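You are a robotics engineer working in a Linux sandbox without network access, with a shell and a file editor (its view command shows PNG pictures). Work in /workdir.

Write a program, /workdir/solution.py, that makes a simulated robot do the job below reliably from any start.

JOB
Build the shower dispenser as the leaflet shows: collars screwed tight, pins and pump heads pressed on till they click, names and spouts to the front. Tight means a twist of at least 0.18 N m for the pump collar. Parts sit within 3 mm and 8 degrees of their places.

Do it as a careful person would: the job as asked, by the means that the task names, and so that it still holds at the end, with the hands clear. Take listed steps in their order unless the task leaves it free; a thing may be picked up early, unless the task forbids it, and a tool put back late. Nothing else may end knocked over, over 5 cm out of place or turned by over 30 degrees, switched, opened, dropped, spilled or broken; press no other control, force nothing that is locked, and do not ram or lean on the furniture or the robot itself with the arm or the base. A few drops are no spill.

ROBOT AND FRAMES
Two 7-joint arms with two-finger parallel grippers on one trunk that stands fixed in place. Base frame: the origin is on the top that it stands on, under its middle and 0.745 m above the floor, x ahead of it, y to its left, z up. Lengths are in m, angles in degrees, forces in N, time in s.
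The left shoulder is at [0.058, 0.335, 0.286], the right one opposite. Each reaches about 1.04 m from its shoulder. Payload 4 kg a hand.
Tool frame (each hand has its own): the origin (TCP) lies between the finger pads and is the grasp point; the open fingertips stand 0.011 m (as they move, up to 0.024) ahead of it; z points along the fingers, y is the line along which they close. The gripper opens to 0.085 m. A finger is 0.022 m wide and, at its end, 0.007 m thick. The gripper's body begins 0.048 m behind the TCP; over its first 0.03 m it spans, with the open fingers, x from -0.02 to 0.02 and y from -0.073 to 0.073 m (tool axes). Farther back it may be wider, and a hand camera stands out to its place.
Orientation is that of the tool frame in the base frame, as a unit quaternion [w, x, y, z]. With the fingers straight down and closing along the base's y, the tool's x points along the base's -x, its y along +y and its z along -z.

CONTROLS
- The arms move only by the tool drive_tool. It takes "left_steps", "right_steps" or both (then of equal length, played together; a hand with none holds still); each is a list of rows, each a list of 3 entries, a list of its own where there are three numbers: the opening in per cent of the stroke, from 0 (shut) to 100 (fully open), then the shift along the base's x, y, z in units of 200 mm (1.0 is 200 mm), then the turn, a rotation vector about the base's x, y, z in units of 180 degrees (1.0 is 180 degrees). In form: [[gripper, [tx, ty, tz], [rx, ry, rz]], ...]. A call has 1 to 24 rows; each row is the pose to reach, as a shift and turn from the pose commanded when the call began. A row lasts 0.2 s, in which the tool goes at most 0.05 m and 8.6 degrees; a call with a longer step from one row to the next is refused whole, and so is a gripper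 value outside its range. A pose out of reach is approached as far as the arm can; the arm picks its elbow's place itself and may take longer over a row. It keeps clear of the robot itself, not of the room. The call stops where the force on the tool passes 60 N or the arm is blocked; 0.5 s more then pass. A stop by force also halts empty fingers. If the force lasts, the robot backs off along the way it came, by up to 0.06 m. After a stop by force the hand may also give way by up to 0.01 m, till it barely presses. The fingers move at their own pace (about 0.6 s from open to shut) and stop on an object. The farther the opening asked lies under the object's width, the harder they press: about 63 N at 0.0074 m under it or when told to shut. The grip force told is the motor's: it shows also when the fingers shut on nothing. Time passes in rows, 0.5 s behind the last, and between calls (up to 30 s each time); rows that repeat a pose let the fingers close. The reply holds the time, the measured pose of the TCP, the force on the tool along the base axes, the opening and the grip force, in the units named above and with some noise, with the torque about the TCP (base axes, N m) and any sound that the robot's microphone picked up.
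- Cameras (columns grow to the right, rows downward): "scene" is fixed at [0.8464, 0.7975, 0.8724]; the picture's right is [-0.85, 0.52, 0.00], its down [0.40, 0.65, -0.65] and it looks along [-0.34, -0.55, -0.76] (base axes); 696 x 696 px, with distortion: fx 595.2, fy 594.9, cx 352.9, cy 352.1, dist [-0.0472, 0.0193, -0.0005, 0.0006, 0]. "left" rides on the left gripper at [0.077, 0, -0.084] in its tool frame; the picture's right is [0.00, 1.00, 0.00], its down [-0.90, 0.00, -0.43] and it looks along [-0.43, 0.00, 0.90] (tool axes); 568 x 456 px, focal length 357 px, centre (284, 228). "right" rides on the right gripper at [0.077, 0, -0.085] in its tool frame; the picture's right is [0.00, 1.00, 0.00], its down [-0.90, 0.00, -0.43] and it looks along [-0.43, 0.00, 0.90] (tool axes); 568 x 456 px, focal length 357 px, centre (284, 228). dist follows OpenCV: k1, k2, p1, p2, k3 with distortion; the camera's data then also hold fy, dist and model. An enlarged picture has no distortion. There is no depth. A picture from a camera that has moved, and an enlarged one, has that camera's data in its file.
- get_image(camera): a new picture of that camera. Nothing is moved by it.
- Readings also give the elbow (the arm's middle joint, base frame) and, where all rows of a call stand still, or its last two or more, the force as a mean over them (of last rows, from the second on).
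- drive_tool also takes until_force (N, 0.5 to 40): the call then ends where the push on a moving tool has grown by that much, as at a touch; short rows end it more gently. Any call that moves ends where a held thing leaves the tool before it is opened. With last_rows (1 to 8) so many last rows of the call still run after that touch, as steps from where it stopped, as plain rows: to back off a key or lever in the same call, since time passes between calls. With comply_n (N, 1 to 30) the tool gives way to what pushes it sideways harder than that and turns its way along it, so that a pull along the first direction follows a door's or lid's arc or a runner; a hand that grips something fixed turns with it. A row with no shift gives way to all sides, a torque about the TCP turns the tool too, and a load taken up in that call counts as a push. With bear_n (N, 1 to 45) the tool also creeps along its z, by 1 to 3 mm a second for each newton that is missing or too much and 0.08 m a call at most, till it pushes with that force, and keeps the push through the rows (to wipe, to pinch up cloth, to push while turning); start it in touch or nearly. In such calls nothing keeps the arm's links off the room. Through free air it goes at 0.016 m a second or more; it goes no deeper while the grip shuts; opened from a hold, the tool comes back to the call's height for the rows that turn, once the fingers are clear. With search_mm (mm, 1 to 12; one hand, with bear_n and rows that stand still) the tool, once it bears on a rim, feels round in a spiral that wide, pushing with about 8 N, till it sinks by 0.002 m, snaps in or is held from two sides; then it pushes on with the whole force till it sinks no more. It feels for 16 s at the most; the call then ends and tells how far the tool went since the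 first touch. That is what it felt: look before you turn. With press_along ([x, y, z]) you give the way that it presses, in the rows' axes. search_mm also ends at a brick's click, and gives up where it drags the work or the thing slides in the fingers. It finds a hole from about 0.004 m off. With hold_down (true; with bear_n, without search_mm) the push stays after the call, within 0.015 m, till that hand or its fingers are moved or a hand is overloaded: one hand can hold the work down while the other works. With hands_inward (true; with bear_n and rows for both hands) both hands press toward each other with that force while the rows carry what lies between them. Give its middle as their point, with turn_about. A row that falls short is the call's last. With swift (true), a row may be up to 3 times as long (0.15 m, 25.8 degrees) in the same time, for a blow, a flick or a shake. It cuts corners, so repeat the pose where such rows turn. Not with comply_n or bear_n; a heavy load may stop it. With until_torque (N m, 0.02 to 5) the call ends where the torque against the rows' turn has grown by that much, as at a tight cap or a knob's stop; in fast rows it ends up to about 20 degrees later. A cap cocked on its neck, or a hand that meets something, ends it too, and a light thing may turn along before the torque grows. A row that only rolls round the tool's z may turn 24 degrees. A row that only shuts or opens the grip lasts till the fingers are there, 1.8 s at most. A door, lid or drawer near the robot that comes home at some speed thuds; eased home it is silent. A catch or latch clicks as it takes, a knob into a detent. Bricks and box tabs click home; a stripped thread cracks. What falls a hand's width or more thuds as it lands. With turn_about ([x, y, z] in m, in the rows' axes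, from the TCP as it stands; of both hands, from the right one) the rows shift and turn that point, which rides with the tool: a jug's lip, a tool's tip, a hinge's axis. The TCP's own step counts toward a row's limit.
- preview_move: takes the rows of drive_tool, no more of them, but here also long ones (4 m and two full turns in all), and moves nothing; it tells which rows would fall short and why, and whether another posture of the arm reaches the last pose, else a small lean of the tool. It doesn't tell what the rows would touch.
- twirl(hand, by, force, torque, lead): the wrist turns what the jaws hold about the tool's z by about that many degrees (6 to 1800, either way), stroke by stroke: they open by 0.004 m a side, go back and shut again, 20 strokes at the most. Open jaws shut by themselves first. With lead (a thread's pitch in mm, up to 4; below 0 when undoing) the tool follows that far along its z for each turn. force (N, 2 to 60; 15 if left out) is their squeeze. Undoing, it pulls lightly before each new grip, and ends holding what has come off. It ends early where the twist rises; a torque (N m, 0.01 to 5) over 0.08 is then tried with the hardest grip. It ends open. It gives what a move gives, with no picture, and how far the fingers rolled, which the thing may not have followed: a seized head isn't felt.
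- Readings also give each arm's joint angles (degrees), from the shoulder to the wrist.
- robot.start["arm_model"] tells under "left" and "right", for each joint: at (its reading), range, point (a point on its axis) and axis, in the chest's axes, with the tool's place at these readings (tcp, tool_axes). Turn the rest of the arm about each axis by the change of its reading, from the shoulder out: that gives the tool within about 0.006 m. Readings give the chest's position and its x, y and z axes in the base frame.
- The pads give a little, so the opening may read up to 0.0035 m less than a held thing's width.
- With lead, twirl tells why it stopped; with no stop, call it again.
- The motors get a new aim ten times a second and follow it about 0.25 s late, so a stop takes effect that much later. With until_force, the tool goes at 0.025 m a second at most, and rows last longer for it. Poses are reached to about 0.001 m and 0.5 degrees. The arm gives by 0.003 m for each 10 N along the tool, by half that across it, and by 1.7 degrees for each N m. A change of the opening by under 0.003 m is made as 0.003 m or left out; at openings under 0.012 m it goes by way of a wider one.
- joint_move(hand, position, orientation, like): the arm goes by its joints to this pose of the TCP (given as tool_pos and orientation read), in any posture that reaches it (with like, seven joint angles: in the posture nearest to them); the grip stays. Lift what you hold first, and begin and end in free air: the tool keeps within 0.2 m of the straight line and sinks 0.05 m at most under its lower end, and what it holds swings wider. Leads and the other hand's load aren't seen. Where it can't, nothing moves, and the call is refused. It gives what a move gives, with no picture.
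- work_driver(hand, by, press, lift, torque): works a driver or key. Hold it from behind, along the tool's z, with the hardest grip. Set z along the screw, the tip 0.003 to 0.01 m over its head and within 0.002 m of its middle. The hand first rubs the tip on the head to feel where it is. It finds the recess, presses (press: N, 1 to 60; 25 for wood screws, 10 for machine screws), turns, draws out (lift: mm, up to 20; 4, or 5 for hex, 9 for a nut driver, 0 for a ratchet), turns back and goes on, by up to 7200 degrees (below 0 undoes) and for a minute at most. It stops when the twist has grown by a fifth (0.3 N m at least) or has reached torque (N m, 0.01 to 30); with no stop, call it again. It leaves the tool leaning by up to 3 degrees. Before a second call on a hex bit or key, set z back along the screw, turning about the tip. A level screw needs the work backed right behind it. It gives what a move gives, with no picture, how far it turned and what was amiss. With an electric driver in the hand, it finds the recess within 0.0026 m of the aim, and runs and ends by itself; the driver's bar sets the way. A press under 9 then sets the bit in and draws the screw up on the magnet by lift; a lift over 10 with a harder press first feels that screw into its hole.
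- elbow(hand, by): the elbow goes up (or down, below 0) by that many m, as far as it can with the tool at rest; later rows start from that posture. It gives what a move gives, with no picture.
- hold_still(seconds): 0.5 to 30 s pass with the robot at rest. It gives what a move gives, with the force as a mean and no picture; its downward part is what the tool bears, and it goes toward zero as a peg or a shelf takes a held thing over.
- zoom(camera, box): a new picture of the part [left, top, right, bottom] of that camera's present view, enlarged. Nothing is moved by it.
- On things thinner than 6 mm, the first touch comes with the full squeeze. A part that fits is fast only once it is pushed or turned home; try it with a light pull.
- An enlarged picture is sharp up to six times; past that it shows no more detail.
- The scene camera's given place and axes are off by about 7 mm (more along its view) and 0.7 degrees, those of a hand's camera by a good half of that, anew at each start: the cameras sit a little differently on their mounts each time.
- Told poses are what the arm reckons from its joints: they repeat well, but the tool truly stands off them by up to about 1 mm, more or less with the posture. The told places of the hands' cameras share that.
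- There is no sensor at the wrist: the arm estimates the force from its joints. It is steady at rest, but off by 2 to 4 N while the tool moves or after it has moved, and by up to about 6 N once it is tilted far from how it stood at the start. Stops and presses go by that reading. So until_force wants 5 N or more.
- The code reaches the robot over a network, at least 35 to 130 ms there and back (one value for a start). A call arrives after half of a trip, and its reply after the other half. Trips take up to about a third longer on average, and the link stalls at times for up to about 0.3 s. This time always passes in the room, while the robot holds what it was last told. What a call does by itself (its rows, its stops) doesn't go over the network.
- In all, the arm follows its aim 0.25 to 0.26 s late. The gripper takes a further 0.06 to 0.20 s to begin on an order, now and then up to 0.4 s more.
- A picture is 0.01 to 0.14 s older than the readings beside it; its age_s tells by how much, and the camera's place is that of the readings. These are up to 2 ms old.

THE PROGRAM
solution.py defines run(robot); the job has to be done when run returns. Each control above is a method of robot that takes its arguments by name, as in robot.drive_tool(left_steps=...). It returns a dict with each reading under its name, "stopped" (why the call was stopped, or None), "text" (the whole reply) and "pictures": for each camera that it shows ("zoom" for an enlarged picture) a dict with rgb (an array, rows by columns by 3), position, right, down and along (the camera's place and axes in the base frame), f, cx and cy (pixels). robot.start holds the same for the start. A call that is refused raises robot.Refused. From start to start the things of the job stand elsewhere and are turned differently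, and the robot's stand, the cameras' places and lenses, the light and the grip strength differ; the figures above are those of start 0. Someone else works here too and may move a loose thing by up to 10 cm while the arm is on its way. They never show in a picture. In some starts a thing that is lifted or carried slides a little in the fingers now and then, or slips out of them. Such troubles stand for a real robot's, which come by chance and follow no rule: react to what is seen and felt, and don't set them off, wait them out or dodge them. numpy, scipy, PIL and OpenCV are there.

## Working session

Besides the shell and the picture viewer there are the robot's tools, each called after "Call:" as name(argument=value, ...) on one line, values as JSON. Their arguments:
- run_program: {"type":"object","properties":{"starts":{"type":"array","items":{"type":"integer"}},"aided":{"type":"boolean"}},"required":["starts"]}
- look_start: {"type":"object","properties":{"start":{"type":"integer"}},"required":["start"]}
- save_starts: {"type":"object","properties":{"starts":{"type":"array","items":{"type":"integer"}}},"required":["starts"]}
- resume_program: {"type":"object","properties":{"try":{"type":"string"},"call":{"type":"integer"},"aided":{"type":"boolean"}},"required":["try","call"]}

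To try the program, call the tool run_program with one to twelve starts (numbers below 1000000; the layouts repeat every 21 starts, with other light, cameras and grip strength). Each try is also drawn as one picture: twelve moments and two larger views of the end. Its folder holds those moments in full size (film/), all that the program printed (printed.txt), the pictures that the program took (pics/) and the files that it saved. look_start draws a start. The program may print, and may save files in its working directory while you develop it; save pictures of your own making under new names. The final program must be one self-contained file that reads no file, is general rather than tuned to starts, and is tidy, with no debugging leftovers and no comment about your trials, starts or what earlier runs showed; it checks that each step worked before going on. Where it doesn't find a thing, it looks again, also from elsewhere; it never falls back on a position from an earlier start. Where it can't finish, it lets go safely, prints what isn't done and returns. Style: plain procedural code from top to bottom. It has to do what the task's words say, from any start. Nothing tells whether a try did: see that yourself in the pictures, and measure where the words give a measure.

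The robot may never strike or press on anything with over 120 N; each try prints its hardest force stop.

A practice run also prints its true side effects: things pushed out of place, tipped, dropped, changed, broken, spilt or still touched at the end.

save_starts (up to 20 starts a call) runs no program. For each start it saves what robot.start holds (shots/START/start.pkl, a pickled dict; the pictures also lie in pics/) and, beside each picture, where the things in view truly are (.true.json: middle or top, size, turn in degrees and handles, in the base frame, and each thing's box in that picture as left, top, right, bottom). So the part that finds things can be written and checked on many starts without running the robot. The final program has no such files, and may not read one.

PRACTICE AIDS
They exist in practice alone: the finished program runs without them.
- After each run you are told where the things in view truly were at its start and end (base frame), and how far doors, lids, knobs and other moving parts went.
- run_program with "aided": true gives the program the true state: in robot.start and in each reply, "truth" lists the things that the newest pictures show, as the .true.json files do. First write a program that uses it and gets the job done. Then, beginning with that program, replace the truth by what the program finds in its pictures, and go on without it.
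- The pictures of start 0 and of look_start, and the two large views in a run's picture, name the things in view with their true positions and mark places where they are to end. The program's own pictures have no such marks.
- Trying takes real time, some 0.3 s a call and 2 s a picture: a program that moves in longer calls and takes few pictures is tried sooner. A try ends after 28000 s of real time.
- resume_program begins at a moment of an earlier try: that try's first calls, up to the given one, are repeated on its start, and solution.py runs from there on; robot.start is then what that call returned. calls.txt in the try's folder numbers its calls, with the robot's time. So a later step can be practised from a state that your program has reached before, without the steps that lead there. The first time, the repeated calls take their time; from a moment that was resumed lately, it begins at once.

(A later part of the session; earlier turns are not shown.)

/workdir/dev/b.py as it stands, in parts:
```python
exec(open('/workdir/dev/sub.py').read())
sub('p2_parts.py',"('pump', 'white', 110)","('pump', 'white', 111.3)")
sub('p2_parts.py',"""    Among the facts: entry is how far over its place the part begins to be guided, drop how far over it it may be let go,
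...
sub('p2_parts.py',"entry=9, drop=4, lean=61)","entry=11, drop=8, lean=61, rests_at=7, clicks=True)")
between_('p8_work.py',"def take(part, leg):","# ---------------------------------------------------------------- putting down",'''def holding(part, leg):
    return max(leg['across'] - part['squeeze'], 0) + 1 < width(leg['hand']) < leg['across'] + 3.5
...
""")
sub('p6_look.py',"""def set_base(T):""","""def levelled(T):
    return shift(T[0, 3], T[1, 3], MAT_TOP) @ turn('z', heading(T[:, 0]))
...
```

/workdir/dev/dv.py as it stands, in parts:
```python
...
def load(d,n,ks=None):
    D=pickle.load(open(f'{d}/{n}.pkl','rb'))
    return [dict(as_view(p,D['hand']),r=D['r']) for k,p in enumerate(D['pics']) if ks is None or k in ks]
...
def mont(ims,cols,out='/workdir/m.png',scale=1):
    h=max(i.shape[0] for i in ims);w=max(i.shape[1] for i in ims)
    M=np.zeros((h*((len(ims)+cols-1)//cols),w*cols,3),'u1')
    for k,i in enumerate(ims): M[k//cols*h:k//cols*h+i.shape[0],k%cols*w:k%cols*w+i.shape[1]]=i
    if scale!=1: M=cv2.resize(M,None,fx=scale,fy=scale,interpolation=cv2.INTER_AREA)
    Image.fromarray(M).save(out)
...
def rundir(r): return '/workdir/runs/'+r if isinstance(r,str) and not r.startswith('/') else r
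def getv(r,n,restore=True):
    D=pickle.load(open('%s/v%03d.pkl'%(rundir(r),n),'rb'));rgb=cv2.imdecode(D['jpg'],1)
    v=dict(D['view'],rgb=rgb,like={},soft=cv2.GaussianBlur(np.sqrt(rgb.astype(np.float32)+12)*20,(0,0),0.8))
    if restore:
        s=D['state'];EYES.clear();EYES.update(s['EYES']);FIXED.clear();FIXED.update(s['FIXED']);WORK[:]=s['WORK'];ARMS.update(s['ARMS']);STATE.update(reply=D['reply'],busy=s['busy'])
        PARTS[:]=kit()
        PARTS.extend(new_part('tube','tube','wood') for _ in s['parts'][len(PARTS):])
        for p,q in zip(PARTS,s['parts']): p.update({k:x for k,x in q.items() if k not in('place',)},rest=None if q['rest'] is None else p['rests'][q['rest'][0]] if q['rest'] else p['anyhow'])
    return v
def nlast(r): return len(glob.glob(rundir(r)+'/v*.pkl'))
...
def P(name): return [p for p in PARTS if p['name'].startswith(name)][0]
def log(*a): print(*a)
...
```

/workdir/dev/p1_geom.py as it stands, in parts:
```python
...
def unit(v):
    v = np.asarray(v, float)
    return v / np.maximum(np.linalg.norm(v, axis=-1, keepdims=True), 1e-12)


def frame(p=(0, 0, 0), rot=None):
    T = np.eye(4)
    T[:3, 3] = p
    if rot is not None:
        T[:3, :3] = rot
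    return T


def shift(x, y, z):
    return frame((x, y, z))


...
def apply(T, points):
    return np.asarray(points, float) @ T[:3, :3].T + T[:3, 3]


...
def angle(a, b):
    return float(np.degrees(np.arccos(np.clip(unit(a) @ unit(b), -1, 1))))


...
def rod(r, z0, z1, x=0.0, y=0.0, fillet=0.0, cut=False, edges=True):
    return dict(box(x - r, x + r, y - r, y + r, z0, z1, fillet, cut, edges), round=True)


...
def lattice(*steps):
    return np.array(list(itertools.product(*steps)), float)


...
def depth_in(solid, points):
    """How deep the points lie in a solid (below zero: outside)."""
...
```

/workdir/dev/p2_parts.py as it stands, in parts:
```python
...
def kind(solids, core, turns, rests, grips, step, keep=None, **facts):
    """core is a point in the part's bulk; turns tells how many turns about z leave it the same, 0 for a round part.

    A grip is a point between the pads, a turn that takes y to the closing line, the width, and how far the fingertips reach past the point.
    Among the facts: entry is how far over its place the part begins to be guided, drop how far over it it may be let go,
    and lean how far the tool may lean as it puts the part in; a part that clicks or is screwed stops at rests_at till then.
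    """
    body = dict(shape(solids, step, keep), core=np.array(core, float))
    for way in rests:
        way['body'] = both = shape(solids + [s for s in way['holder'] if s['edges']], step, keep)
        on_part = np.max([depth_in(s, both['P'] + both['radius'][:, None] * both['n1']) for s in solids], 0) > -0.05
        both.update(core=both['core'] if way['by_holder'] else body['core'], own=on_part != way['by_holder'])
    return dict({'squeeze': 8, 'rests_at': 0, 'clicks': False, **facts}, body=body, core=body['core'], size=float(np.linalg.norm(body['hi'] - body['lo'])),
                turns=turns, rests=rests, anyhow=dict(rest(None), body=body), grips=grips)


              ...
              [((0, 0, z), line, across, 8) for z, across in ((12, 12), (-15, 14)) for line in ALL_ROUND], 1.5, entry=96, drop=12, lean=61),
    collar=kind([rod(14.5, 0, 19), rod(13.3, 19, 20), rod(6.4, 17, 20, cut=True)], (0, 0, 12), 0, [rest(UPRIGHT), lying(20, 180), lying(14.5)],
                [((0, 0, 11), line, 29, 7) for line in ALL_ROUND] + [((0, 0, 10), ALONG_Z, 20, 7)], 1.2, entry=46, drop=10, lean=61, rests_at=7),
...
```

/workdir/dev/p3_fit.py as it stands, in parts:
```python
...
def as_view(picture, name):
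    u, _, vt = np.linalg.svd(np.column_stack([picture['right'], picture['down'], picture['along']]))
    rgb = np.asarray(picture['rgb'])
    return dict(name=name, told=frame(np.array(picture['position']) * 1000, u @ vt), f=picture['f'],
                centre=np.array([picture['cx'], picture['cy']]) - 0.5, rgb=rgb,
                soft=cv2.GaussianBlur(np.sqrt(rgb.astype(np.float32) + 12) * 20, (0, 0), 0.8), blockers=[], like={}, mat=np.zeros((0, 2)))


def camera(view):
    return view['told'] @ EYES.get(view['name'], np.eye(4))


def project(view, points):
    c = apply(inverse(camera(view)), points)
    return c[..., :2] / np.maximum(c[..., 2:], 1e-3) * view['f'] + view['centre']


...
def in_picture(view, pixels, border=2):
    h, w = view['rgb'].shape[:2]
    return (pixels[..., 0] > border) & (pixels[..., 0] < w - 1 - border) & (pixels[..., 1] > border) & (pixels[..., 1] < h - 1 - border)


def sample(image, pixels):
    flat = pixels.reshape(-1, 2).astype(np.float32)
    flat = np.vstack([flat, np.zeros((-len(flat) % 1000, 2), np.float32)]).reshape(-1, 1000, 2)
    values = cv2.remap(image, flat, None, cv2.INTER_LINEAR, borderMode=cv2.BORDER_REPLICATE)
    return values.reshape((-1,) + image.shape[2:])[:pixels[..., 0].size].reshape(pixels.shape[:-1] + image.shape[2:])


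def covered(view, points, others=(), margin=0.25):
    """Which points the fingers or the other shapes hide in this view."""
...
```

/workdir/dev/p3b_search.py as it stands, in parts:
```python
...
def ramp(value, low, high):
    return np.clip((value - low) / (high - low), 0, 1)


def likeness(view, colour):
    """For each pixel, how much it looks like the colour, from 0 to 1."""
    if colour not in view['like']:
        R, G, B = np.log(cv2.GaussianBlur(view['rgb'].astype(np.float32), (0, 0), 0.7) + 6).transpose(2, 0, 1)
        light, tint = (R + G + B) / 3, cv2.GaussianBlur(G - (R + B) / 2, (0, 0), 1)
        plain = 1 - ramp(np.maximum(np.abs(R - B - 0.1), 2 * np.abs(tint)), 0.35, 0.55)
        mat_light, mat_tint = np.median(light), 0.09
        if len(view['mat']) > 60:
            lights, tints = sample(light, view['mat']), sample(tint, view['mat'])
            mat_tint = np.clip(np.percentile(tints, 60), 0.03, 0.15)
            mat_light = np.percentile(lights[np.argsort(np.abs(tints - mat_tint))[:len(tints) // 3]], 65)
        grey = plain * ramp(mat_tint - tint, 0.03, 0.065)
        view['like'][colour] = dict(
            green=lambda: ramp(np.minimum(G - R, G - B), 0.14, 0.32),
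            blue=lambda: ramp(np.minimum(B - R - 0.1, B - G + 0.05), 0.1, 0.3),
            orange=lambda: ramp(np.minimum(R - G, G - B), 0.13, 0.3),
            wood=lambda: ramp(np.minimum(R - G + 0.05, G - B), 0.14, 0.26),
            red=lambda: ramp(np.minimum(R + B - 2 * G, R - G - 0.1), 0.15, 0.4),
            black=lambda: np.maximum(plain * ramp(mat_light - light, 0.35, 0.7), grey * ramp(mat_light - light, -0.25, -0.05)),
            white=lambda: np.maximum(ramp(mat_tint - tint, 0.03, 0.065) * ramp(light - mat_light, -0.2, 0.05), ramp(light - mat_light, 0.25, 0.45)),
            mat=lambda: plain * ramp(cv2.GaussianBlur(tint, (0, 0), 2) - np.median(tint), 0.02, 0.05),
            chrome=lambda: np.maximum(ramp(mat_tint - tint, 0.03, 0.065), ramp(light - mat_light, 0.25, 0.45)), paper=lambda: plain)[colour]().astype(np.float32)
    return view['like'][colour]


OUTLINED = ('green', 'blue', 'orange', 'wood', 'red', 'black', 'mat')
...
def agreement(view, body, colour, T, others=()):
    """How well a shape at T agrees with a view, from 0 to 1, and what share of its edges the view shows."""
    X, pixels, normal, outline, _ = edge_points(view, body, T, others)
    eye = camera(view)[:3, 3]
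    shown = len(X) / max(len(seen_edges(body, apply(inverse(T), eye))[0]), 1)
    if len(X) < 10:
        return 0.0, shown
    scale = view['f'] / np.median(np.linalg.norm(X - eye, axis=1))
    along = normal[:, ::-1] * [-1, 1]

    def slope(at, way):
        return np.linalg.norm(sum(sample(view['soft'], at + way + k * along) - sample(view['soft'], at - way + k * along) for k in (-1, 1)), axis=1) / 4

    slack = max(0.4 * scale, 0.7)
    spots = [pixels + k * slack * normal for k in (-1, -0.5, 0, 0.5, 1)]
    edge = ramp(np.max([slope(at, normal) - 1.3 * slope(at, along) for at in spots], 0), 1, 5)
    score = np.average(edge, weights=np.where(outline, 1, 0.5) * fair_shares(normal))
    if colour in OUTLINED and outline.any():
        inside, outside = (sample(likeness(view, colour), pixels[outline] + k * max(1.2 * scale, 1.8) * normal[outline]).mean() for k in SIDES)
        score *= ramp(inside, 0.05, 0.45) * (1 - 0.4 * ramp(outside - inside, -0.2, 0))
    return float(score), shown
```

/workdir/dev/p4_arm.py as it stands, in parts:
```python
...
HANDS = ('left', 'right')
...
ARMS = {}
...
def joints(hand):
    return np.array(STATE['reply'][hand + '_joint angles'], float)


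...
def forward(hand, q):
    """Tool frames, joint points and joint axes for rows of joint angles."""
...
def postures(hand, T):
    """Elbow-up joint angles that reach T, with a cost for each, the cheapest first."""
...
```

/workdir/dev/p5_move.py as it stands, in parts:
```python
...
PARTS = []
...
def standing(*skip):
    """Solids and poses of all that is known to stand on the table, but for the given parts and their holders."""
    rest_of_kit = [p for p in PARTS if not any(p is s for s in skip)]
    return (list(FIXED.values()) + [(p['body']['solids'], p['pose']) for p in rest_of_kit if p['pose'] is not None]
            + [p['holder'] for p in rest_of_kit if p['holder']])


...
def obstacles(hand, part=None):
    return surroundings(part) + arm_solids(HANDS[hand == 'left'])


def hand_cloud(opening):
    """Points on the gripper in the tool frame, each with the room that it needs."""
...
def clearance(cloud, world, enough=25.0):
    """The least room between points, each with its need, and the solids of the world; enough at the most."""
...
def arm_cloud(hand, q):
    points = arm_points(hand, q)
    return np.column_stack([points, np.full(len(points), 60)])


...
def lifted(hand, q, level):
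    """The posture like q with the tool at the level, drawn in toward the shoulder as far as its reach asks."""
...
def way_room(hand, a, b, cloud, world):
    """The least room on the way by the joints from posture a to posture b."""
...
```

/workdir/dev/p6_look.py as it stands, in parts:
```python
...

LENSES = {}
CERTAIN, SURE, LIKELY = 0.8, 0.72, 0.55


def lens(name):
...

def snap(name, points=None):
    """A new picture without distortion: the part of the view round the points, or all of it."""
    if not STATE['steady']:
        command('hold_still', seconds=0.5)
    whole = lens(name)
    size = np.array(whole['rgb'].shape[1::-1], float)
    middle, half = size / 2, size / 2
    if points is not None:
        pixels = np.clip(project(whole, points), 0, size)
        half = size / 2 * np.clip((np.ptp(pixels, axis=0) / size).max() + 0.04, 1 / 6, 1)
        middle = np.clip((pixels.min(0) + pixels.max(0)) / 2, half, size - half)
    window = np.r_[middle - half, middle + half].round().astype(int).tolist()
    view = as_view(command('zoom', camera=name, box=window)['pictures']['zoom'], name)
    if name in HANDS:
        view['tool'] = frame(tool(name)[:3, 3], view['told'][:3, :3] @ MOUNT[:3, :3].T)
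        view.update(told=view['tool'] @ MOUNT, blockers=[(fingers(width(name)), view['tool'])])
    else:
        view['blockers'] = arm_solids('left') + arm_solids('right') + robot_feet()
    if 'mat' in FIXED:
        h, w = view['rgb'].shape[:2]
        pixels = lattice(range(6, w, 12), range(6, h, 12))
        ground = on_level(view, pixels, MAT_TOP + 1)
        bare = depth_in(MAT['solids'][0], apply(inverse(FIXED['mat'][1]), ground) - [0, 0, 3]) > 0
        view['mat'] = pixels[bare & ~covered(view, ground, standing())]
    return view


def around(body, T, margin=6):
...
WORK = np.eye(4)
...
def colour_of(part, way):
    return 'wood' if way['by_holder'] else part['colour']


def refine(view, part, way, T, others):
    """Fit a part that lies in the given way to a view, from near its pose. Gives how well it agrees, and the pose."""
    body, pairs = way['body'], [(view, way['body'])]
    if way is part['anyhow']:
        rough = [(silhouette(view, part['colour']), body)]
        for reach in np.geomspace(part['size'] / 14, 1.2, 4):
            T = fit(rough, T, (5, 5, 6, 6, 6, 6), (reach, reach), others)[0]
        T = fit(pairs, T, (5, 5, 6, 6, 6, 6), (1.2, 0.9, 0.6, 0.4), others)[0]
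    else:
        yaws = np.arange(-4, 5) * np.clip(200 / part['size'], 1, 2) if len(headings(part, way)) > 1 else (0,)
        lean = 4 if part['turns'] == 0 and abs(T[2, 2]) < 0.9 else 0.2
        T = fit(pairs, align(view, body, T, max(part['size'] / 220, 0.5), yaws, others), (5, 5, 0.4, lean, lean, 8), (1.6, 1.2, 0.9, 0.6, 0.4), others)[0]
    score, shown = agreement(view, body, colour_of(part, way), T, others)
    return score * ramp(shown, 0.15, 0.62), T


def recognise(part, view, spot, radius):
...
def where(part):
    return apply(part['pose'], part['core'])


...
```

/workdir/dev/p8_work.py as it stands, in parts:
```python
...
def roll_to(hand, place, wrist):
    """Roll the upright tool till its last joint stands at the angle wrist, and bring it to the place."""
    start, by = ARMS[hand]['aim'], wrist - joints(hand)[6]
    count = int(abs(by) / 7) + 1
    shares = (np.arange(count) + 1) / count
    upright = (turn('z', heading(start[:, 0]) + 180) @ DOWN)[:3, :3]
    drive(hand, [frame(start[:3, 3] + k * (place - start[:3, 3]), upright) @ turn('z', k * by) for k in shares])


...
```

View /workdir/m.png

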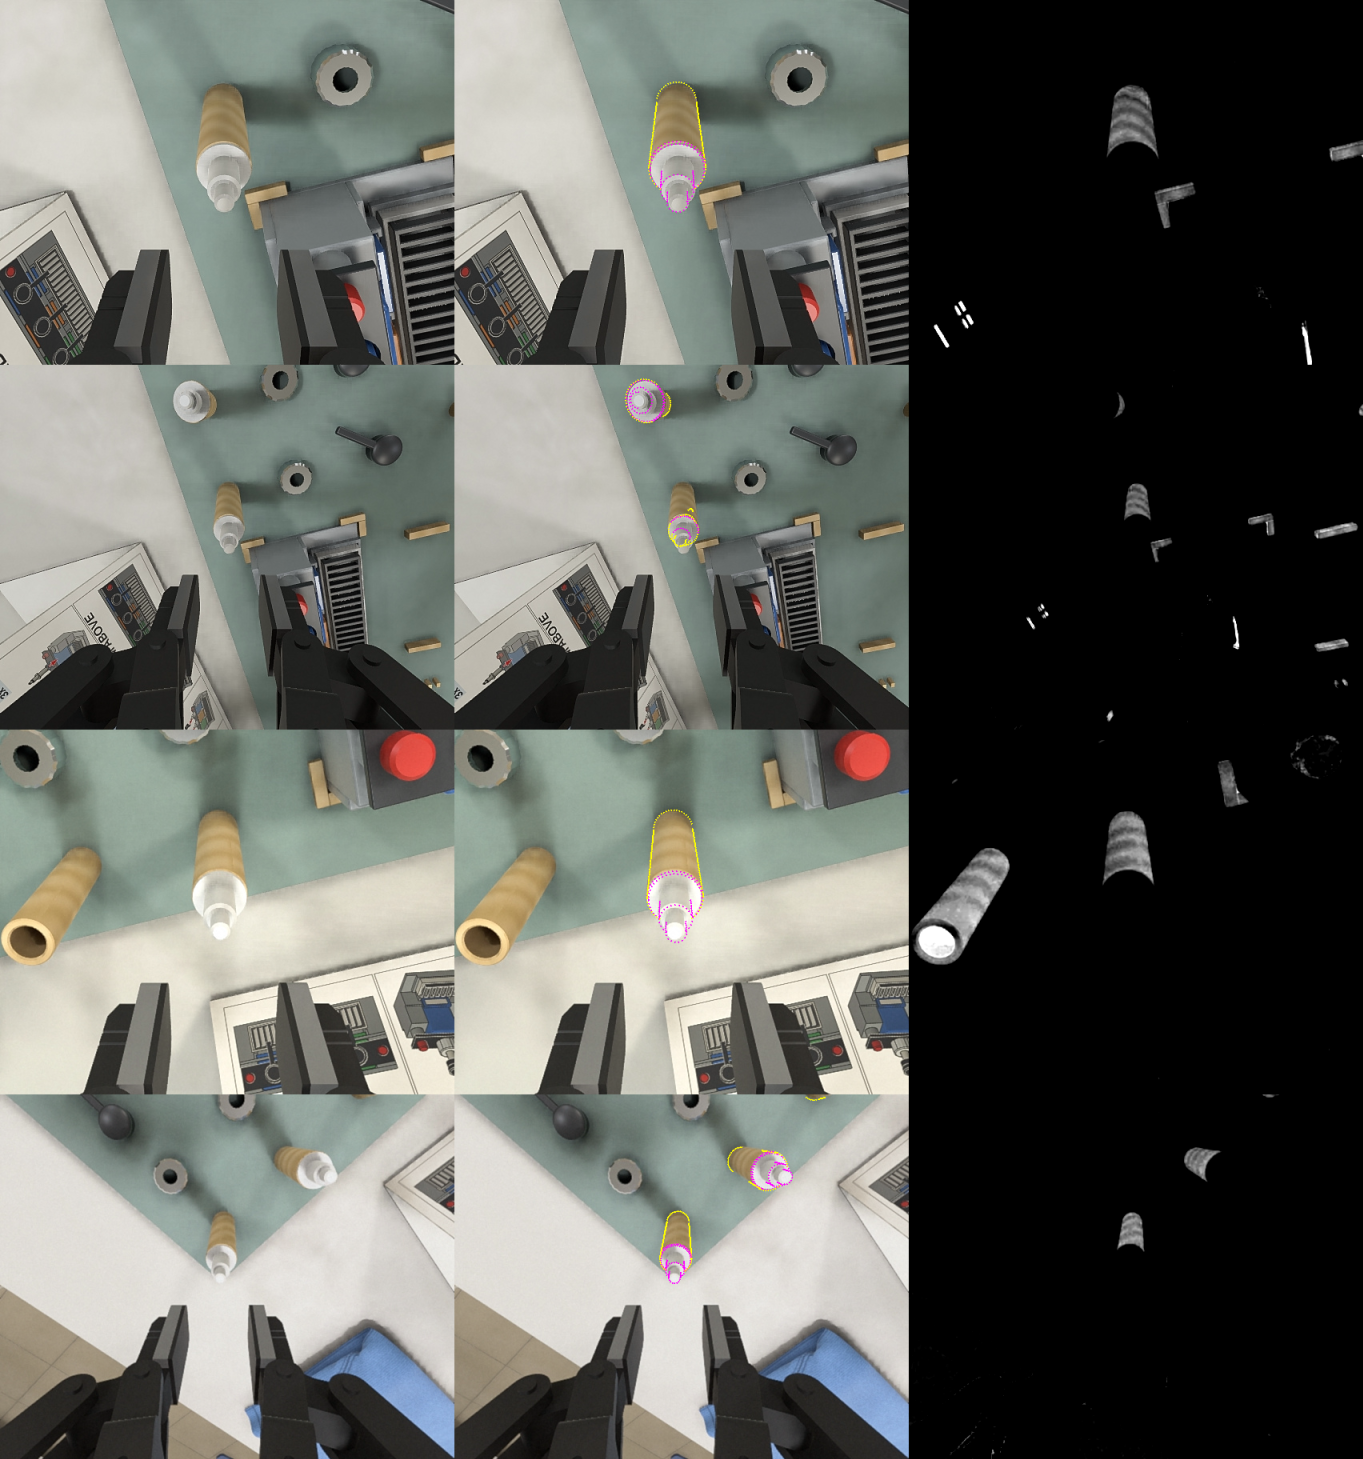

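```bash
cd /workdir; grep -E "collar" runs/019_start9/log.txt | grep -v snap | awk '$1<60 || ($1>=629 && $1<=745)' | sed 's/ of the / /g; s/  */ /g' | cut -c1-190 | grep -v "travel.*False" | head -50; python - <<'E'
import json
for t in json.load(open('/workdir/shots/9/pics/000_scene.true.json')) if 0 else []: print(t)
import glob;print(glob.glob('/workdir/shots/9/pics/*'))
E
```

```text
 47 48.1 recognise collar green bottle scene [682.27 305.94 24. ] 18.25 -> (0.92,way0,W[ 30.5 340. 0. 0. 0. 45. ]) cpu0.3
 47 48.1 seek collar green bottle scene arr(28, 3) 0.72 False -> True cpu1.4
 48 48.1 recognise collar orange bottle scene [543.4 193.19 24. ] 18.25 -> (0.85,way1,W[ 13.1 160.8 20. 180. -0. -135.9]) cpu0.3
 48 48.1 seek collar orange bottle scene arr(28, 3) 0.72 False -> True cpu1.4
 49 48.1 recognise collar blue bottle scene [623.15 250.94 24. ] 18.25 -> (0.89,way0,W[ 30.5 257.7 0. 0. -0. 44.8]) cpu0.3
 49 48.1 seek collar blue bottle scene arr(28, 3) 0.72 False -> True cpu1.4
 55 48.1 collar green bottle W[ 30.5 340. 0. 0. 0. 45. ] [0] False
 55 48.1 collar orange bottle W[ 13.1 160.8 20. 180. -0. -135.9] [1] False
 55 48.1 collar blue bottle W[ 30.5 257.7 0. 0. -0. 44.8] [0] False
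 629 916.3 done collar green bottle W[ -0.3 -62.1 95.3 0.3 -0.5 92.4]
 629 916.3 ===== collar orange bottle
 629 916.3 plan collar orange bottle ('left', '14.7', 45.0, 'W[ 21.4 167.2 27.6 -179.9 30.1 44.2]', 'W[ -7.9 -233.9 25.7 -179.8 -59.9 59.9]', '0.0', True) cpu5.6
 629 916.3 plan collar orange bottle ('left', '25.1', 45.0, 'W[ 24.1 162.5 27.6 -180. 30.1 14.2]', 'W[ -7.9 -233.9 25.7 -179.8 -59.9 59.9]', '0.0', True) cpu5.8
 629 916.3 plan collar orange bottle ('left', '49.1', 45.0, 'W[ 21.4 167.2 27.6 -179.9 30.1 44.2]', 'W[ -7.9 -233.9 25.7 -179.8 -59.9 59.9]', '0.0', True) cpu6.1
 629 916.3 plan collar orange bottle ('left', '59.5', 45.0, 'W[ 24.1 162.5 27.6 -180. 30.1 14.2]', 'W[ -7.9 -233.9 25.7 -179.8 -59.9 59.9]', '0.0', True) cpu6.4
 629 916.3 plan collar orange bottle ('left', '83.4', 45.0, 'W[ 21.4 167.2 27.6 -179.9 30.1 44.2]', 'W[ -7.9 -233.9 25.7 -179.8 -59.9 59.9]', '0.0', True) cpu6.3
 629 916.3 plan collar orange bottle ('left', '3.9', 45.0, 'W[ 15.7 153.1 29. -179.9 -0. 104.2]', 'W[ -4.4 -220.8 29.1 -180. 0.1 30. ]', '0.0', True) cpu4.4
 633 951.5 inspect collar orange bottle left -> True cpu0.1
 634 951.5 plan collar orange bottle ('left', '5.6', 45.0, 'W[ 14.1 152.1 31.6 -179.9 -0. 103.8]', 'W[ -6.6 -222.1 31.8 -180. 0.1 30. ]', '0.0', True) cpu1.2
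 639 960.9 take collar orange bottle leg -> True cpu0.0
 642 968.6 travel left W[ -6.3 -221.9 71.8 -180. 0.1 30. ] collar orange bottle -> True cpu0.4
 644 969.8 look_in_hand collar orange bottle left -> True cpu0.0
 644 969.8 choose_goal collar orange bottle leg True -> True cpu0.0
 649 977.3 put collar orange bottle leg -> True cpu0.5
 649 977.3 plan collar orange bottle ('right', '13.1', 45.0, 'W[ 13.1 -210.6 25.4 179.9 -60.1 -149.9]', 'W[ -15.2 -217.3 28.5 -180. 29.9 -180. ]', '0.0', True) cpu19.2
 656 1013.7 recognise collar orange bottle right [268.64 -66.41 20. ] 12 -> (0.81,way0,W[ 0.6 -217.7 0.7 0.1 0.1 46.5]) cpu0.2
 656 1013.7 inspect collar orange bottle right -> True cpu0.2
 657 1013.7 plan collar orange bottle ('right', '11.7', 45.0, 'W[ 9. -215.2 30.4 -180. 45.1 16.5]', 'W[ 19.3 -217.3 23.9 -180. -45.1 180. ]', '1.6', True) cpu3.6
 662 1030.9 recognise collar orange bottle right [267.62 -66. 24.02] 12 -> (0.71,way0,W[ 3.7 -217.2 0.8 0.1 0.1 47. ]) cpu0.1
 662 1030.9 recognise_anyhow collar orange bottle right [267.62 -66. 24.02] -> (0.68,way-1,W[ 6.1 -216.2 1.6 1.2 0.5 -58.9]) cpu3.3
 662 1030.9 inspect collar orange bottle right -> True cpu3.5
 663 1030.9 plan collar orange bottle ('right', '11.6', 45.0, 'W[ 12.1 -214.4 30.5 -180. 45.1 16.5]', 'W[ 19.3 -217.3 23.9 -180. -45.1 180. ]', '1.6', True) cpu3.7
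 668 1046.2 take collar orange bottle leg -> True cpu0.0
 671 1055.9 travel right W[ 19.5 -217.3 63.8 -180. -45.1 180. ] collar orange bottle -> True cpu0.1
 673 1057.0 look_in_hand collar orange bottle right -> True cpu0.5
 673 1057.0 choose_goal collar orange bottle leg True -> True cpu0.0
 678 1064.5 put collar orange bottle leg -> True cpu0.6
 678 1064.5 plan collar orange bottle ('right', '10.3', 45.0, 'W[ 12.2 -217.3 26.8 180. 45.1 -0. ]', 'W[ 11.6 0. 117.6 -180. -45. 180. ]', '1.7', False) cpu0.7
 684 1078.8 recognise collar orange bottle right [268.64 -66.41 26.5 ] 12 -> (0.59,way2,W[ 17.5 -230. 15.2 131.6 89.9 -130.3]) cpu0.2
 684 1078.8 inspect collar orange bottle right -> True cpu0.3
 685 1078.8 plan collar orange bottle ('right', '10.0', 45.0, 'W[ 12.5 -218. 27.3 180. 44.1 1.1]', 'W[-11.6 0. 117.6 180. -45. -0. ]', '1.7', False) cpu0.6
 690 1087.5 take collar orange bottle leg -> True cpu0.0
 693 1096.5 travel right W[-11.3 0. 193.5 180. -45. -0. ] collar orange bottle -> True cpu0.7
 696 1097.7 look_in_hand collar orange bottle right -> True cpu0.0
 696 1097.7 choose_goal collar orange bottle leg True -> True cpu0.0
 702 1109.3 put collar orange bottle leg -> True cpu1.0
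 702 1109.3 plan collar orange bottle ('right', '2.7', 45.0, 'W[ 0.2 -2.8 122.3 180. -0. 0.1]', 'W[ 0. 0. 122.4 180. 0. -0. ]', '0.0', False) cpu0.4
 711 1118.9 inspect collar orange bottle right -> True cpu1.4
 713 1120.0 plan collar orange bottle ('right', '2.6', 45.0, 'W[ -0.2 -1.1 129.9 -179.7 0.6 1.5]', 'W[ 0. -0. 122.4 180. 0. -0. ]', '0.0', False) cpu0.4
 718 1127.8 take collar orange bottle leg -> True cpu0.0
['/workdir/shots/9/pics/000_scene.png', '/workdir/shots/9/pics/000_left.json', '/workdir/shots/9/pics/000_left.png', '/workdir/shots/9/pics/000_scene.json', '/workdir/shots/9/pics/000_scene.true.json', '/workdir/shots/9/pics/000_right.true.json', '/workdir/shots/9/pics/000_right.png', '/workdir/shots/9/pics/000_left.true.json', '/workdir/shots/9/pics/000_right.json']
```

```bash
cd /workdir; cat > /tmp/t1.py <<'E'
exec(open('/workdir/dev/dv.py').read())
# mat colour per run/camera, and wood colour
for r in sorted(glob.glob('/workdir/runs/01[89]_start*')):
    out={}
    for n in range(8,min(nlast(r),140),3):
        v=getv(r,n)
        if len(v['mat'])<200: continue
        L=np.log(cv2.GaussianBlur(v['rgb'].astype(np.float32),(0,0),.7)+6)
        m=np.median(sample(L,v['mat']),0)
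        out.setdefault(v['name'],[]).append([m[0]-m[1],m[1]-m[2],m.mean()])
    print(r[-12:],*['%s %s sd%s'%(k[0],np.median(o,0),np.std(o,0)[:2]) for k,o in out.items()])
E
python /tmp/t1.py
```

```text
s/018_start0 s [-0.06  0.11  4.81] sd[0. 0.] l [-0.05  0.13  4.81] sd[0.   0.01] r [-0.07  0.1   4.88] sd[0. 0.]
s/018_start1 s [-0.06  0.08  4.91] sd[0.01 0.02] l [-0.08  0.12  4.83] sd[0.   0.01] r [-0.09  0.08  4.86] sd[0.   0.01]
/018_start10 s [-0.09  0.07  5.06] sd[0.01 0.02] l [-0.12  0.07  4.71] sd[0.01 0.01]Traceback (most recent call last):
  File "/tmp/t1.py", line 6, in <module>
    v=getv(r,n)
  File "<string>", line 64, in getv
IndexError: list index out of range
```

```bash
cd /workdir; sed -i "s/p\['rests'\]\[q\['rest'\]\[0\]\] if q\['rest'\]/p['rests'][min(q['rest'][0],len(p['rests'])-1)] if q['rest']/" dev/dv.py; python /tmp/t1.py; grep snap runs/019_start9/log.txt | awk '($1>=633 && $1<=634) || ($1>=655 && $1<=663)|| ($1>=683 && $1<=685)|| ($1>=703 && $1<=712)'
```

```text
s/018_start0 s [-0.06  0.11  4.81] sd[0. 0.] l [-0.05  0.13  4.81] sd[0.   0.01] r [-0.07  0.1   4.88] sd[0. 0.]
s/018_start1 s [-0.06  0.08  4.91] sd[0.01 0.02] l [-0.08  0.12  4.83] sd[0.   0.01] r [-0.09  0.08  4.86] sd[0.   0.01]
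/018_start10 s [-0.09  0.07  5.06] sd[0.01 0.02] l [-0.12  0.07  4.71] sd[0.01 0.01]
/018_start11 s [-0.06  0.07  4.86] sd[0.01 0.01] l [-0.06  0.1   4.68] sd[0.01 0.01]
/018_start12 s [-0.11  0.08  4.83] sd[0.01 0.02] l [-0.15  0.07  4.88] sd[0.   0.01]
/018_start13 s [-0.1   0.07  5.  ] sd[0.01 0.02] l [-0.11  0.08  4.75] sd[0.01 0.01]
s/018_start2 s [-0.09  0.09  4.92] sd[0.01 0.01] l [-0.11  0.08  4.88] sd[0.01 0.01]
s/018_start3 s [-0.03  0.14  4.97] sd[0.01 0.03] l [-0.07  0.13  4.58] sd[0.01 0.01] r [-0.07  0.1   4.75] sd[0. 0.]
s/018_start4 s [-0.09  0.11  4.97] sd[0.01 0.01] l [-0.12  0.1   4.92] sd[0.01 0.01]
s/018_start5 s [-0.11  0.04  4.83] sd[0.01 0.02] l [-0.1   0.06  4.91] sd[0.01 0.01]
s/018_start7 s [-0.16  0.03  4.87] sd[0.01 0.01] l [0.   0.13 4.7 ] sd[0.   0.01] r [-0.03  0.13  4.78] sd[0. 0.]
s/018_start8 s [-0.1   0.06  4.76] sd[0.01 0.01] l [-0.11  0.08  4.66] sd[0.01 0.01]
s/019_start0 s [-0.06  0.11  4.81] sd[0.01 0.  ] l [-0.05  0.12  4.81] sd[0.02 0.03] r [-0.01  0.11  4.68] sd[0.07 0.  ]
s/019_start1 s [-0.06  0.08  4.91] sd[0.01 0.02] l [-0.08  0.11  4.78] sd[0. 0.]
/019_start16 s [-0.04  0.09  5.  ] sd[0.01 0.01] l [-0.07  0.08  4.85] sd[0.   0.02]
s/019_start4 s [-0.09  0.1   5.  ] sd[0.01 0.01] l [-0.11  0.09  5.  ] sd[0.03 0.02]
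s/019_start6 s [-0.1   0.09  5.02] sd[0.01 0.01] l [-0.12  0.06  4.88] sd[0.01 0.01]
s/019_start9 s [-0.07  0.06  5.1 ] sd[0.01 0.  ] l [-0.1   0.05  5.04] sd[0.01 0.02]
 633  951.5   snap left #174 f678
 634  951.5  snap left #175 f357
 656 1013.7   snap right #177 f664
 657 1013.7  snap right #178 f357
 662 1030.9   snap right #179 f735
 663 1030.9  snap right #180 f357
 684 1078.8   snap right #182 f814
 685 1078.8  snap right #183 f357
 706 1114.1   snap right #186 f360
 707 1114.1   snap right #187 f989
 710 1116.5   snap right #188 f1045
```

```bash
cd /workdir; cat > /tmp/t1.py <<'E'
exec(open('/workdir/dev/dv.py').read())
ims=[]
for r,n in [('019_start9',k) for k in (174,177,179,182,187)]:
    v=getv(r,n);p=P('collar of the orange');T=p['pose']
    c=project(v,where(p)).astype(int);x0,y0=np.clip(c-100,0,[368,256])
    ims+=[cv2.resize(v['rgb'][y0:y0+200,x0:x0+200],None,fx=1.6,fy=1.6,interpolation=cv2.INTER_CUBIC)]
mont(ims,5)
E
python /tmp/t1.py
```

```text
(no output)
```

View /workdir/m.png

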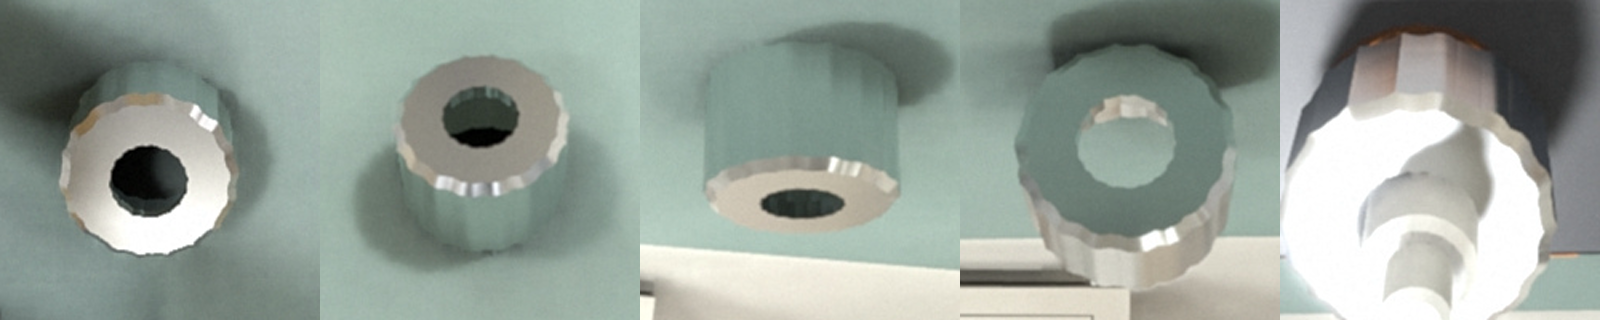

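```bash
cd /workdir; awk '$1>=728 && $1<=748' runs/019_start9/log.txt | grep -v snap | sed 's/  */ /g' | cut -c1-220; cat > /tmp/t1.py <<'E'
exec(open('/workdir/dev/dv.py').read())
getv('019_start9',173)
def fr(a): return WORK@frame(a[:3],Rotation.from_euler('xyz',a[3:],degrees=True).as_matrix())
T=fr([46.7,191.6,88.2,-179.9,30.1,44.2]);hand='left';world=obstacles(hand);cloud=hand_cloud(45)[::3];start=joints(hand)
options,costs=postures(hand,T);print(options[:4],costs[:4],start)
for end in options[:3]:
  print(clearance(arm_cloud(hand,end),world))
  for level in (180,270,400):
    a,b=lifted(hand,start,level),lifted(hand,end,level);print(level,way_room(hand,a,b,cloud,world),way_room(hand,start,a,cloud,world),way_room(hand,b,end,cloud,world),b)
E
python /tmp/t1.py
```

```text
 729 1141.0 travel right W[ 0.2 -0.1 200.7 180. 0. -0. ] -> True cpu0.0
 735 1144.5 base [-0.1 0. 0.1 -0. 0. 0. ]
 735 1144.5 measured W[ -0.2 -0.9 101.4 0.3 0.3 1.3] 0.8180806869168722
 736 1146.3 come_upright collar of the orange bottle 108.70 42 -> (right,W[ -0. -1.1 130.7 -180. -0. -0. ]) cpu0.9
 739 1166.9 ## twirl {'fingers rolled': 120.0, 'strokes': 2} [-1.3, -2.5, -1.2] 0.0448 0.1
 739 1166.9 MOVED twirl dosing pump [-1. -1. 79.] -> [ 1. -0. 79.] tilt 0 0 yaw -3.0 -4.0 in tool [ 0. -2. -1.] dist 54
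 739 1166.9 stroke [ 56.2 40.9 12.5 78. -9. 62.2 -121.8] [ 0.23 -1.81 133.4 179.98 -0.03 -34.35]
 741 1185.4 ## twirl {'fingers rolled': 120.0, 'strokes': 2} [0.6, -1.4, -0.1] 0.0448 0.0
 741 1185.4 stroke [ 67.1 43.5 32.6 78.5 -23.9 65. -172.7] [ -0.83 -1.31 131.7 -179.79 -0.06 -96.27]
 742 1187.7 ## drive_tool {'right hand out of reach, approached as far as the arm can': 'row 6 (row 6: joint 7 at its end (1 is at the shoulder); short by 0.001 m and 7.0 degrees)'} [-1.6, -2.0, 0.2] 0.0448 0.1
 743 1211.1 ## twirl {'fingers rolled': 120.0, 'strokes': 3} [-0.9, -1.7, 0.8] 0.0445 0.1
 743 1211.1 MOVED twirl drip trough [60. -0. 14.] -> [62. -1. 14.] tilt 0 0 yaw 45.0 45.0 in tool [ 61. -11. -13.] dist 122
 743 1211.1 stroke [ 84.5 67.9 87.5 80.1 -67.9 92. -118.7] [ 0.28 -1.44 119.3 179.44 0. -69.15]
 745 1236.9 ## twirl {'fingers rolled': 120.0, 'strokes': 3} [-1.4, -1.7, -0.6] 0.0445 0.1
 745 1236.9 stroke [ 83. 59.7 75.7 80.2 -58.3 83. -121.3] [ 0.36 -1.24 126.7 179.32 0.64 -67.75]
 747 1263.1 ## twirl {'fingers rolled': 120.0, 'strokes': 3} [-3.9, -1.5, 1.1] 0.0445 0.1
 747 1263.1 stroke [ 84.2 64.9 84.7 79. -64.1 90.2 -120.4] [ 0.37 -1.1 130.8 179.77 -0.34 -69.05]
[[ 11.47  68.86   0.02  33.81  -5.43 106.92 -10.87]
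 [  8.36  69.56 -12.71  33.46   4.69 106.88 -15.01]
 [ 14.69  68.82  12.79  34.18 -15.5  107.66  -6.75]
 [  5.53  70.86 -25.32  33.13  14.86 107.51 -19.06]] [2.41 2.49 2.63 2.87] [ 39.9  23.1 -10.2  93.5   4.2  63.7 -31.1]
22.93651973321863
180 -100.0 25.0 22.93651973321863 [ 11.45  66.17  -0.06  25.27  -5.82 118.09 -12.08]
270 -100.0 25.0 22.93651973321863 [ 11.41  61.38  -0.31  19.38  -6.39 128.7  -13.52]
400 -100.0 25.0 22.143937959866264 [ 11.32  49.6   -0.74  20.17  -7.44 139.6  -15.52]
23.74122233719497
180 -100.0 25.0 23.74122233719497 [  9.08  66.79 -12.83  24.92   4.24 118.03 -15.46]
270 -100.0 25.0 23.74122233719497 [  9.52  61.96 -13.14  19.02   3.6  128.62 -16.47]
400 -100.0 25.0 22.185928264479344 [  9.05  50.22 -14.3   19.8    1.66 139.45 -19.33]
20.813121222405684
180 -100.0 25.0 20.813121222405684 [ 13.94  66.04  12.73  25.64 -15.83 118.67  -8.71]
270 -100.0 25.0 20.813121222405684 [ 13.43  61.19  12.55  19.75 -16.33 129.17 -10.57]
400 -100.0 25.0 20.813121222405684 [ 13.75  49.39  12.87  20.57 -16.45 140.14 -11.71]
```

```bash
cd /workdir; cat > /tmp/t1.py <<'E'
exec(open('/workdir/dev/dv.py').read())
getv('019_start9',173)
for h in HANDS:
    T,p,a=forward(h,joints(h));print(h,ARMS[h]['sense'],a[0,6]@T[0,:3,2],ARMS[h]['range'].T,ARMS[h]['upright'].round(2).tolist())
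E
python /tmp/t1.py; grep -E "^73[5-9] |^right_joint" runs/019_start9/texts.txt | sed -n '/^735 /,/^739 /p' | cut -c1-120; grep -A16 "^739 " runs/019_start9/texts.txt | tail -6 | cut -c1-200
```

```text
left [-1.  1.  1.  1.  1.  1.  1.] 0.9999999999997764 [[-175. -126. -175.    2. -175. -117. -175.]
 [ 175.  126.  175.  145.  175.  117.  175.]] [[-1.0, -0.0, 0.0], [0.0, -1.0, -0.0], [0.0, -0.0, 1.0]]
right [ 1.  1. -1.  1. -1.  1. -1.] -0.9999999999999737 [[-175. -126. -175.    2. -175. -117. -175.]
 [ 175.  126.  175.  145.  175.  117.  175.]] [[-1.0, -0.0, 0.0], [0.0, -1.0, -0.0], [0.0, -0.0, 1.0]]
right_orientation: [0.001, 0.77, -0.638, 0.001]
right_ft_force: [-1.3, -2.5, -1.2]
right_mean force: [-1.07, -2.33, -1.02]
right_moment: [0.38, -0.17, 0.01]
right_gripper_width: 0.0448
right_gripper_force: 0.1
```

```bash
cd /workdir; cat > /tmp/e1.py <<'E'
import sys;sys.path.insert(0,'dev');from sub import *
sub('p8_work.py',"wrist - joints(hand)[6]\n","wrist - ARMS[hand]['sense'][6] * joints(hand)[6]\n")
sub('p3_fit.py',"like={}, mat=np.zeros((0, 2)))","like={}, mat=np.zeros((0, 2)), cast=0)")
sub('p3b_search.py',"R, G, B = np.log(cv2.GaussianBlur(view['rgb'].astype(np.float32), (0, 0), 0.7) + 6).transpose(2, 0, 1)","R, G, B = (np.log(cv2.GaussianBlur(view['rgb'].astype(np.float32), (0, 0), 0.7) + 6) - np.float32(view['cast'])).transpose(2, 0, 1)")
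sub('p6_look.py',"""        view['mat'] = pixels[bare & ~covered(view, ground, standing())]
    return view
""","""        view['mat'] = pixels[bare & ~covered(view, ground, standing())]
        white_balance(view)
    return view
""")
sub('p6_look.py',"""def snap(name, points=None):""","""def white_balance(view):
    \"\"\"Note a camera's colour cast by how it has shown the bare mat so far.\"\"\"
    casts = CASTS.setdefault(view['name'], [])
    if len(view['mat']) > 250:
        colour = np.median(np.log(sample(view['rgb'], view['mat']) + 6.0), 0)
        casts.append(np.clip(colour - colour[1] - MAT_COLOUR, -0.12, 0.12))
    if casts:
        view['cast'] = np.median(casts, 0)


def snap(name, points=None):""")
sub('p6_look.py',"LENSES = {}\n","LENSES = {}\nCASTS = {}\nMAT_COLOUR = np.array([-0.085, 0, -0.085])\n")
sub('dv.py',"    if restore:\n","    if 'cast' not in v:\n        v['cast']=0\n        if CASTS.get('run')!=r:\n            CASTS.clear();CASTS['run']=r\n            for k in range(9,nlast(r),5):\n                E=pickle.load(open('%s/v%03d.pkl'%(rundir(r),k),'rb'));white_balance(dict(E['view'],rgb=cv2.imdecode(E['jpg'],1)))\n        white_balance(v)\n    if restore:\n")
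E
python /tmp/e1.py; cat > /tmp/t1.py <<'E'
exec(open('/workdir/dev/dv.py').read())
for r in sorted(glob.glob('/workdir/runs/019_start*')+glob.glob('/workdir/runs/018_start[57]')+glob.glob('/workdir/runs/018_start12')):
    out={}
    for n in range(12,min(nlast(r),150),2):
        v=getv(r,n);L=np.log(cv2.GaussianBlur(v['rgb'].astype(np.float32),(0,0),.7)+6)-v['cast'];eye=camera(v)[:3,3]
        def add(k,X,others):
            px=project(v,X);ok=in_picture(v,px)&~covered(v,X,others)
            if ok.sum()>3: m=sample(L,px[ok]);out.setdefault(v['name'][0]+k,[]).append(np.c_[m[:,0]-m[:,1],m[:,1]-m[:,2]])
        for y in (175,257.5,340):
            X=apply(WORK,lattice([-35],[y],range(15,80,5)));X[:,:2]+=11.5*unit(eye[:2]-X[0,:2])
            if angle(eye-X[0],[0,0,1])>15: add('wood',X,standing())
        add('table',apply(WORK,lattice([-100],range(250,380,10),[-11])),standing())
    print(r[-12:],*['%s %s'%(k,np.percentile(np.vstack(o),[15,50,85],axis=0).T.round(2).ravel()) for k,o in sorted(out.items()) if k[0]!='r'],sep='\n    ')
E
python /tmp/t1.py
```

```text
/018_start12
    ltable [0.04 0.05 0.05 0.06 0.06 0.07]
    lwood [0.18 0.19 0.21 0.35 0.38 0.41]
    stable [0.04 0.05 0.06 0.06 0.06 0.07]
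    swood [0.18 0.19 0.2  0.33 0.36 0.4 ]
s/018_start5
    ltable [0.03 0.04 0.04 0.06 0.07 0.07]
    lwood [0.19 0.21 0.23 0.37 0.4  0.44]
    stable [0.03 0.04 0.05 0.08 0.08 0.09]
    swood [0.18 0.19 0.2  0.37 0.4  0.42]
s/018_start7
    ltable [0.02 0.03 0.04 0.05 0.06 0.07]
    lwood [0.17 0.18 0.2  0.35 0.38 0.42]
    stable [0.04 0.04 0.05 0.08 0.09 0.09]
    swood [0.17 0.17 0.19 0.35 0.38 0.41]
s/019_start0
    ltable [0.04 0.05 0.05 0.06 0.06 0.07]
    lwood [0.16 0.2  0.22 0.34 0.38 0.42]
    stable [0.05 0.05 0.06 0.06 0.06 0.07]
    swood [0.18 0.2  0.21 0.35 0.39 0.42]
s/019_start1
    stable [0.05 0.05 0.06 0.08 0.08 0.09]
    swood [0.17 0.19 0.21 0.36 0.39 0.43]
/019_start16
    ltable [0.04 0.05 0.05 0.06 0.06 0.07]
    lwood [0.17 0.19 0.2  0.36 0.39 0.43]
    stable [0.03 0.04 0.04 0.07 0.07 0.08]
    swood [0.17 0.19 0.2  0.37 0.39 0.43]
s/019_start4
    ltable [0.04 0.05 0.05 0.07 0.07 0.08]
    lwood [-0.23  0.18  0.2  -0.3   0.37  0.41]
    stable [0.04 0.05 0.05 0.07 0.08 0.08]
    swood [0.16 0.17 0.19 0.34 0.36 0.4 ]
s/019_start6
    ltable [0.04 0.04 0.05 0.07 0.07 0.08]
    lwood [0.16 0.18 0.2  0.37 0.4  0.44]
    stable [0.04 0.05 0.05 0.07 0.08 0.08]
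    swood [0.17 0.18 0.2  0.39 0.42 0.45]
s/019_start9
    ltable [0.03 0.04 0.04 0.06 0.06 0.07]
    lwood [0.1  0.17 0.2  0.12 0.39 0.43]
    stable [0.03 0.04 0.04 0.06 0.07 0.07]
    swood [0.16 0.17 0.19 0.34 0.37 0.42]
```

```bash
cd /workdir; cat > /tmp/e1.py <<'E'
import sys;sys.path.insert(0,'dev');from sub import *
sub('p3b_search.py',"wood=lambda: ramp(np.minimum(R - G + 0.05, G - B), 0.14, 0.26)","wood=lambda: ramp(np.minimum(R - G, (G - B) / 2), 0.08, 0.15)")
sub('p3b_search.py',"orange=lambda: ramp(np.minimum(R - G, G - B), 0.13, 0.3)","orange=lambda: ramp(np.minimum(R - G, G - B), 0.18, 0.3)")
sub('p2_parts.py',"""        on_part = np.max([depth_in(s, both['P'] + both['radius'][:, None] * both['n1']) for s in solids], 0) > -0.05
        both.update(core=both['core'] if way['by_holder'] else body['core'], own=on_part != way['by_holder'])
""","""        depth = np.max([depth_in(s, both['P'] + both['radius'][:, None] * both['n1']) for s in solids], 0)
        both.update(dict(own=depth < -3) if way['by_holder'] else dict(own=depth > -0.05, core=body['core']))
""")
sub('p2_parts.py',"rod(6.4, 17, 20, cut=True)]","rod(6.4, 17, 20, cut=True), rod(11.8, 0, 17, cut=True)]")
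sub('p3b_search.py',"    if colour in OUTLINED and outline.any():","    if colour in OUTLINED and outline.mean() > 0.2:")
sub('p6_look.py',"""    score, shown = agreement(view, body, colour_of(part, way), T, others)
    return""","""    score, shown = agreement(view, body, colour_of(part, way), T, others)
    if way['by_holder']:
        score *= 1 - 0.5 * sample(likeness(view, 'wood'), project(view, apply(T, lattice((-3, 3), (-3, 3), [5])))).mean()
    return""")
E
python /tmp/e1.py; cat > /tmp/t1.py <<'E'
exec(open('/workdir/dev/dv.py').read())
import collections
res=collections.defaultdict(list)
for r in ['019_start0','019_start4','019_start6','019_start9','019_start16']:
    for n in range(12,nlast(r),2):
        v=getv(r,n)
        if r=='019_start6' and 115<n<330 and n%10: continue
        pumps=[p for p in PARTS if p['kind']=='pump'];keep=[(p['pose'],p['rest'],p['holder']) for p in pumps]
        tr=pickle.load(open('%s/v%03d.pkl'%(rundir(r),n),'rb'))['truth'] or []
        for y in (175,257.5,340):
            T=WORK@shift(-35,y,98);p=pumps[0];way=p['rests'][0]
            others=standing(*pumps)
            if agreement(v,way['body'],'paper',T,others)[1]<.75: continue
            full=any(t['name']=='dosing pump' and np.linalg.norm(np.array(t['centre'])*1000-apply(WORK,[-35,y,66]))<6 for t in tr)
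            s,U=refine(v,p,way,T,others);res[v['name'][0],full].append((round(s,2),r[4:],n))
for k,o in res.items(): o.sort();print(k,len(o),np.percentile([x[0] for x in o],[0,5,25,50,75,95,100]),o[:4] if k[1] else o[-4:])
E
python /tmp/t1.py
```

```text
('s', True) 45 [0.75 0.8  0.87 0.93 0.97 0.98 1.  ] [(np.float64(0.75), 'start6', 356), (np.float64(0.76), 'start6', 210), (np.float64(0.8), 'start6', 32), (np.float64(0.8), 'start9', 126)]
('r', True) 3 [0.03 0.03 0.03 0.03 0.04 0.04 0.04] [(np.float64(0.03), 'start0', 84), (np.float64(0.03), 'start0', 84), (np.float64(0.04), 'start0', 84)]
('l', True) 78 [0.   0.67 0.88 0.94 0.97 0.98 0.99] [(np.float64(0.0), 'start4', 94), (np.float64(0.23), 'start6', 380), (np.float64(0.45), 'start6', 384), (np.float64(0.64), 'start6', 384)]
('l', False) 21 [0.38 0.41 0.43 0.44 0.5  0.8  0.81] [(np.float64(0.74), 'start6', 290), (np.float64(0.78), 'start6', 230), (np.float64(0.8), 'start6', 270), (np.float64(0.81), 'start6', 240)]
('s', False) 1 [0.45 0.45 0.45 0.45 0.45 0.45 0.45] [(np.float64(0.45), 'start4', 148)]
```

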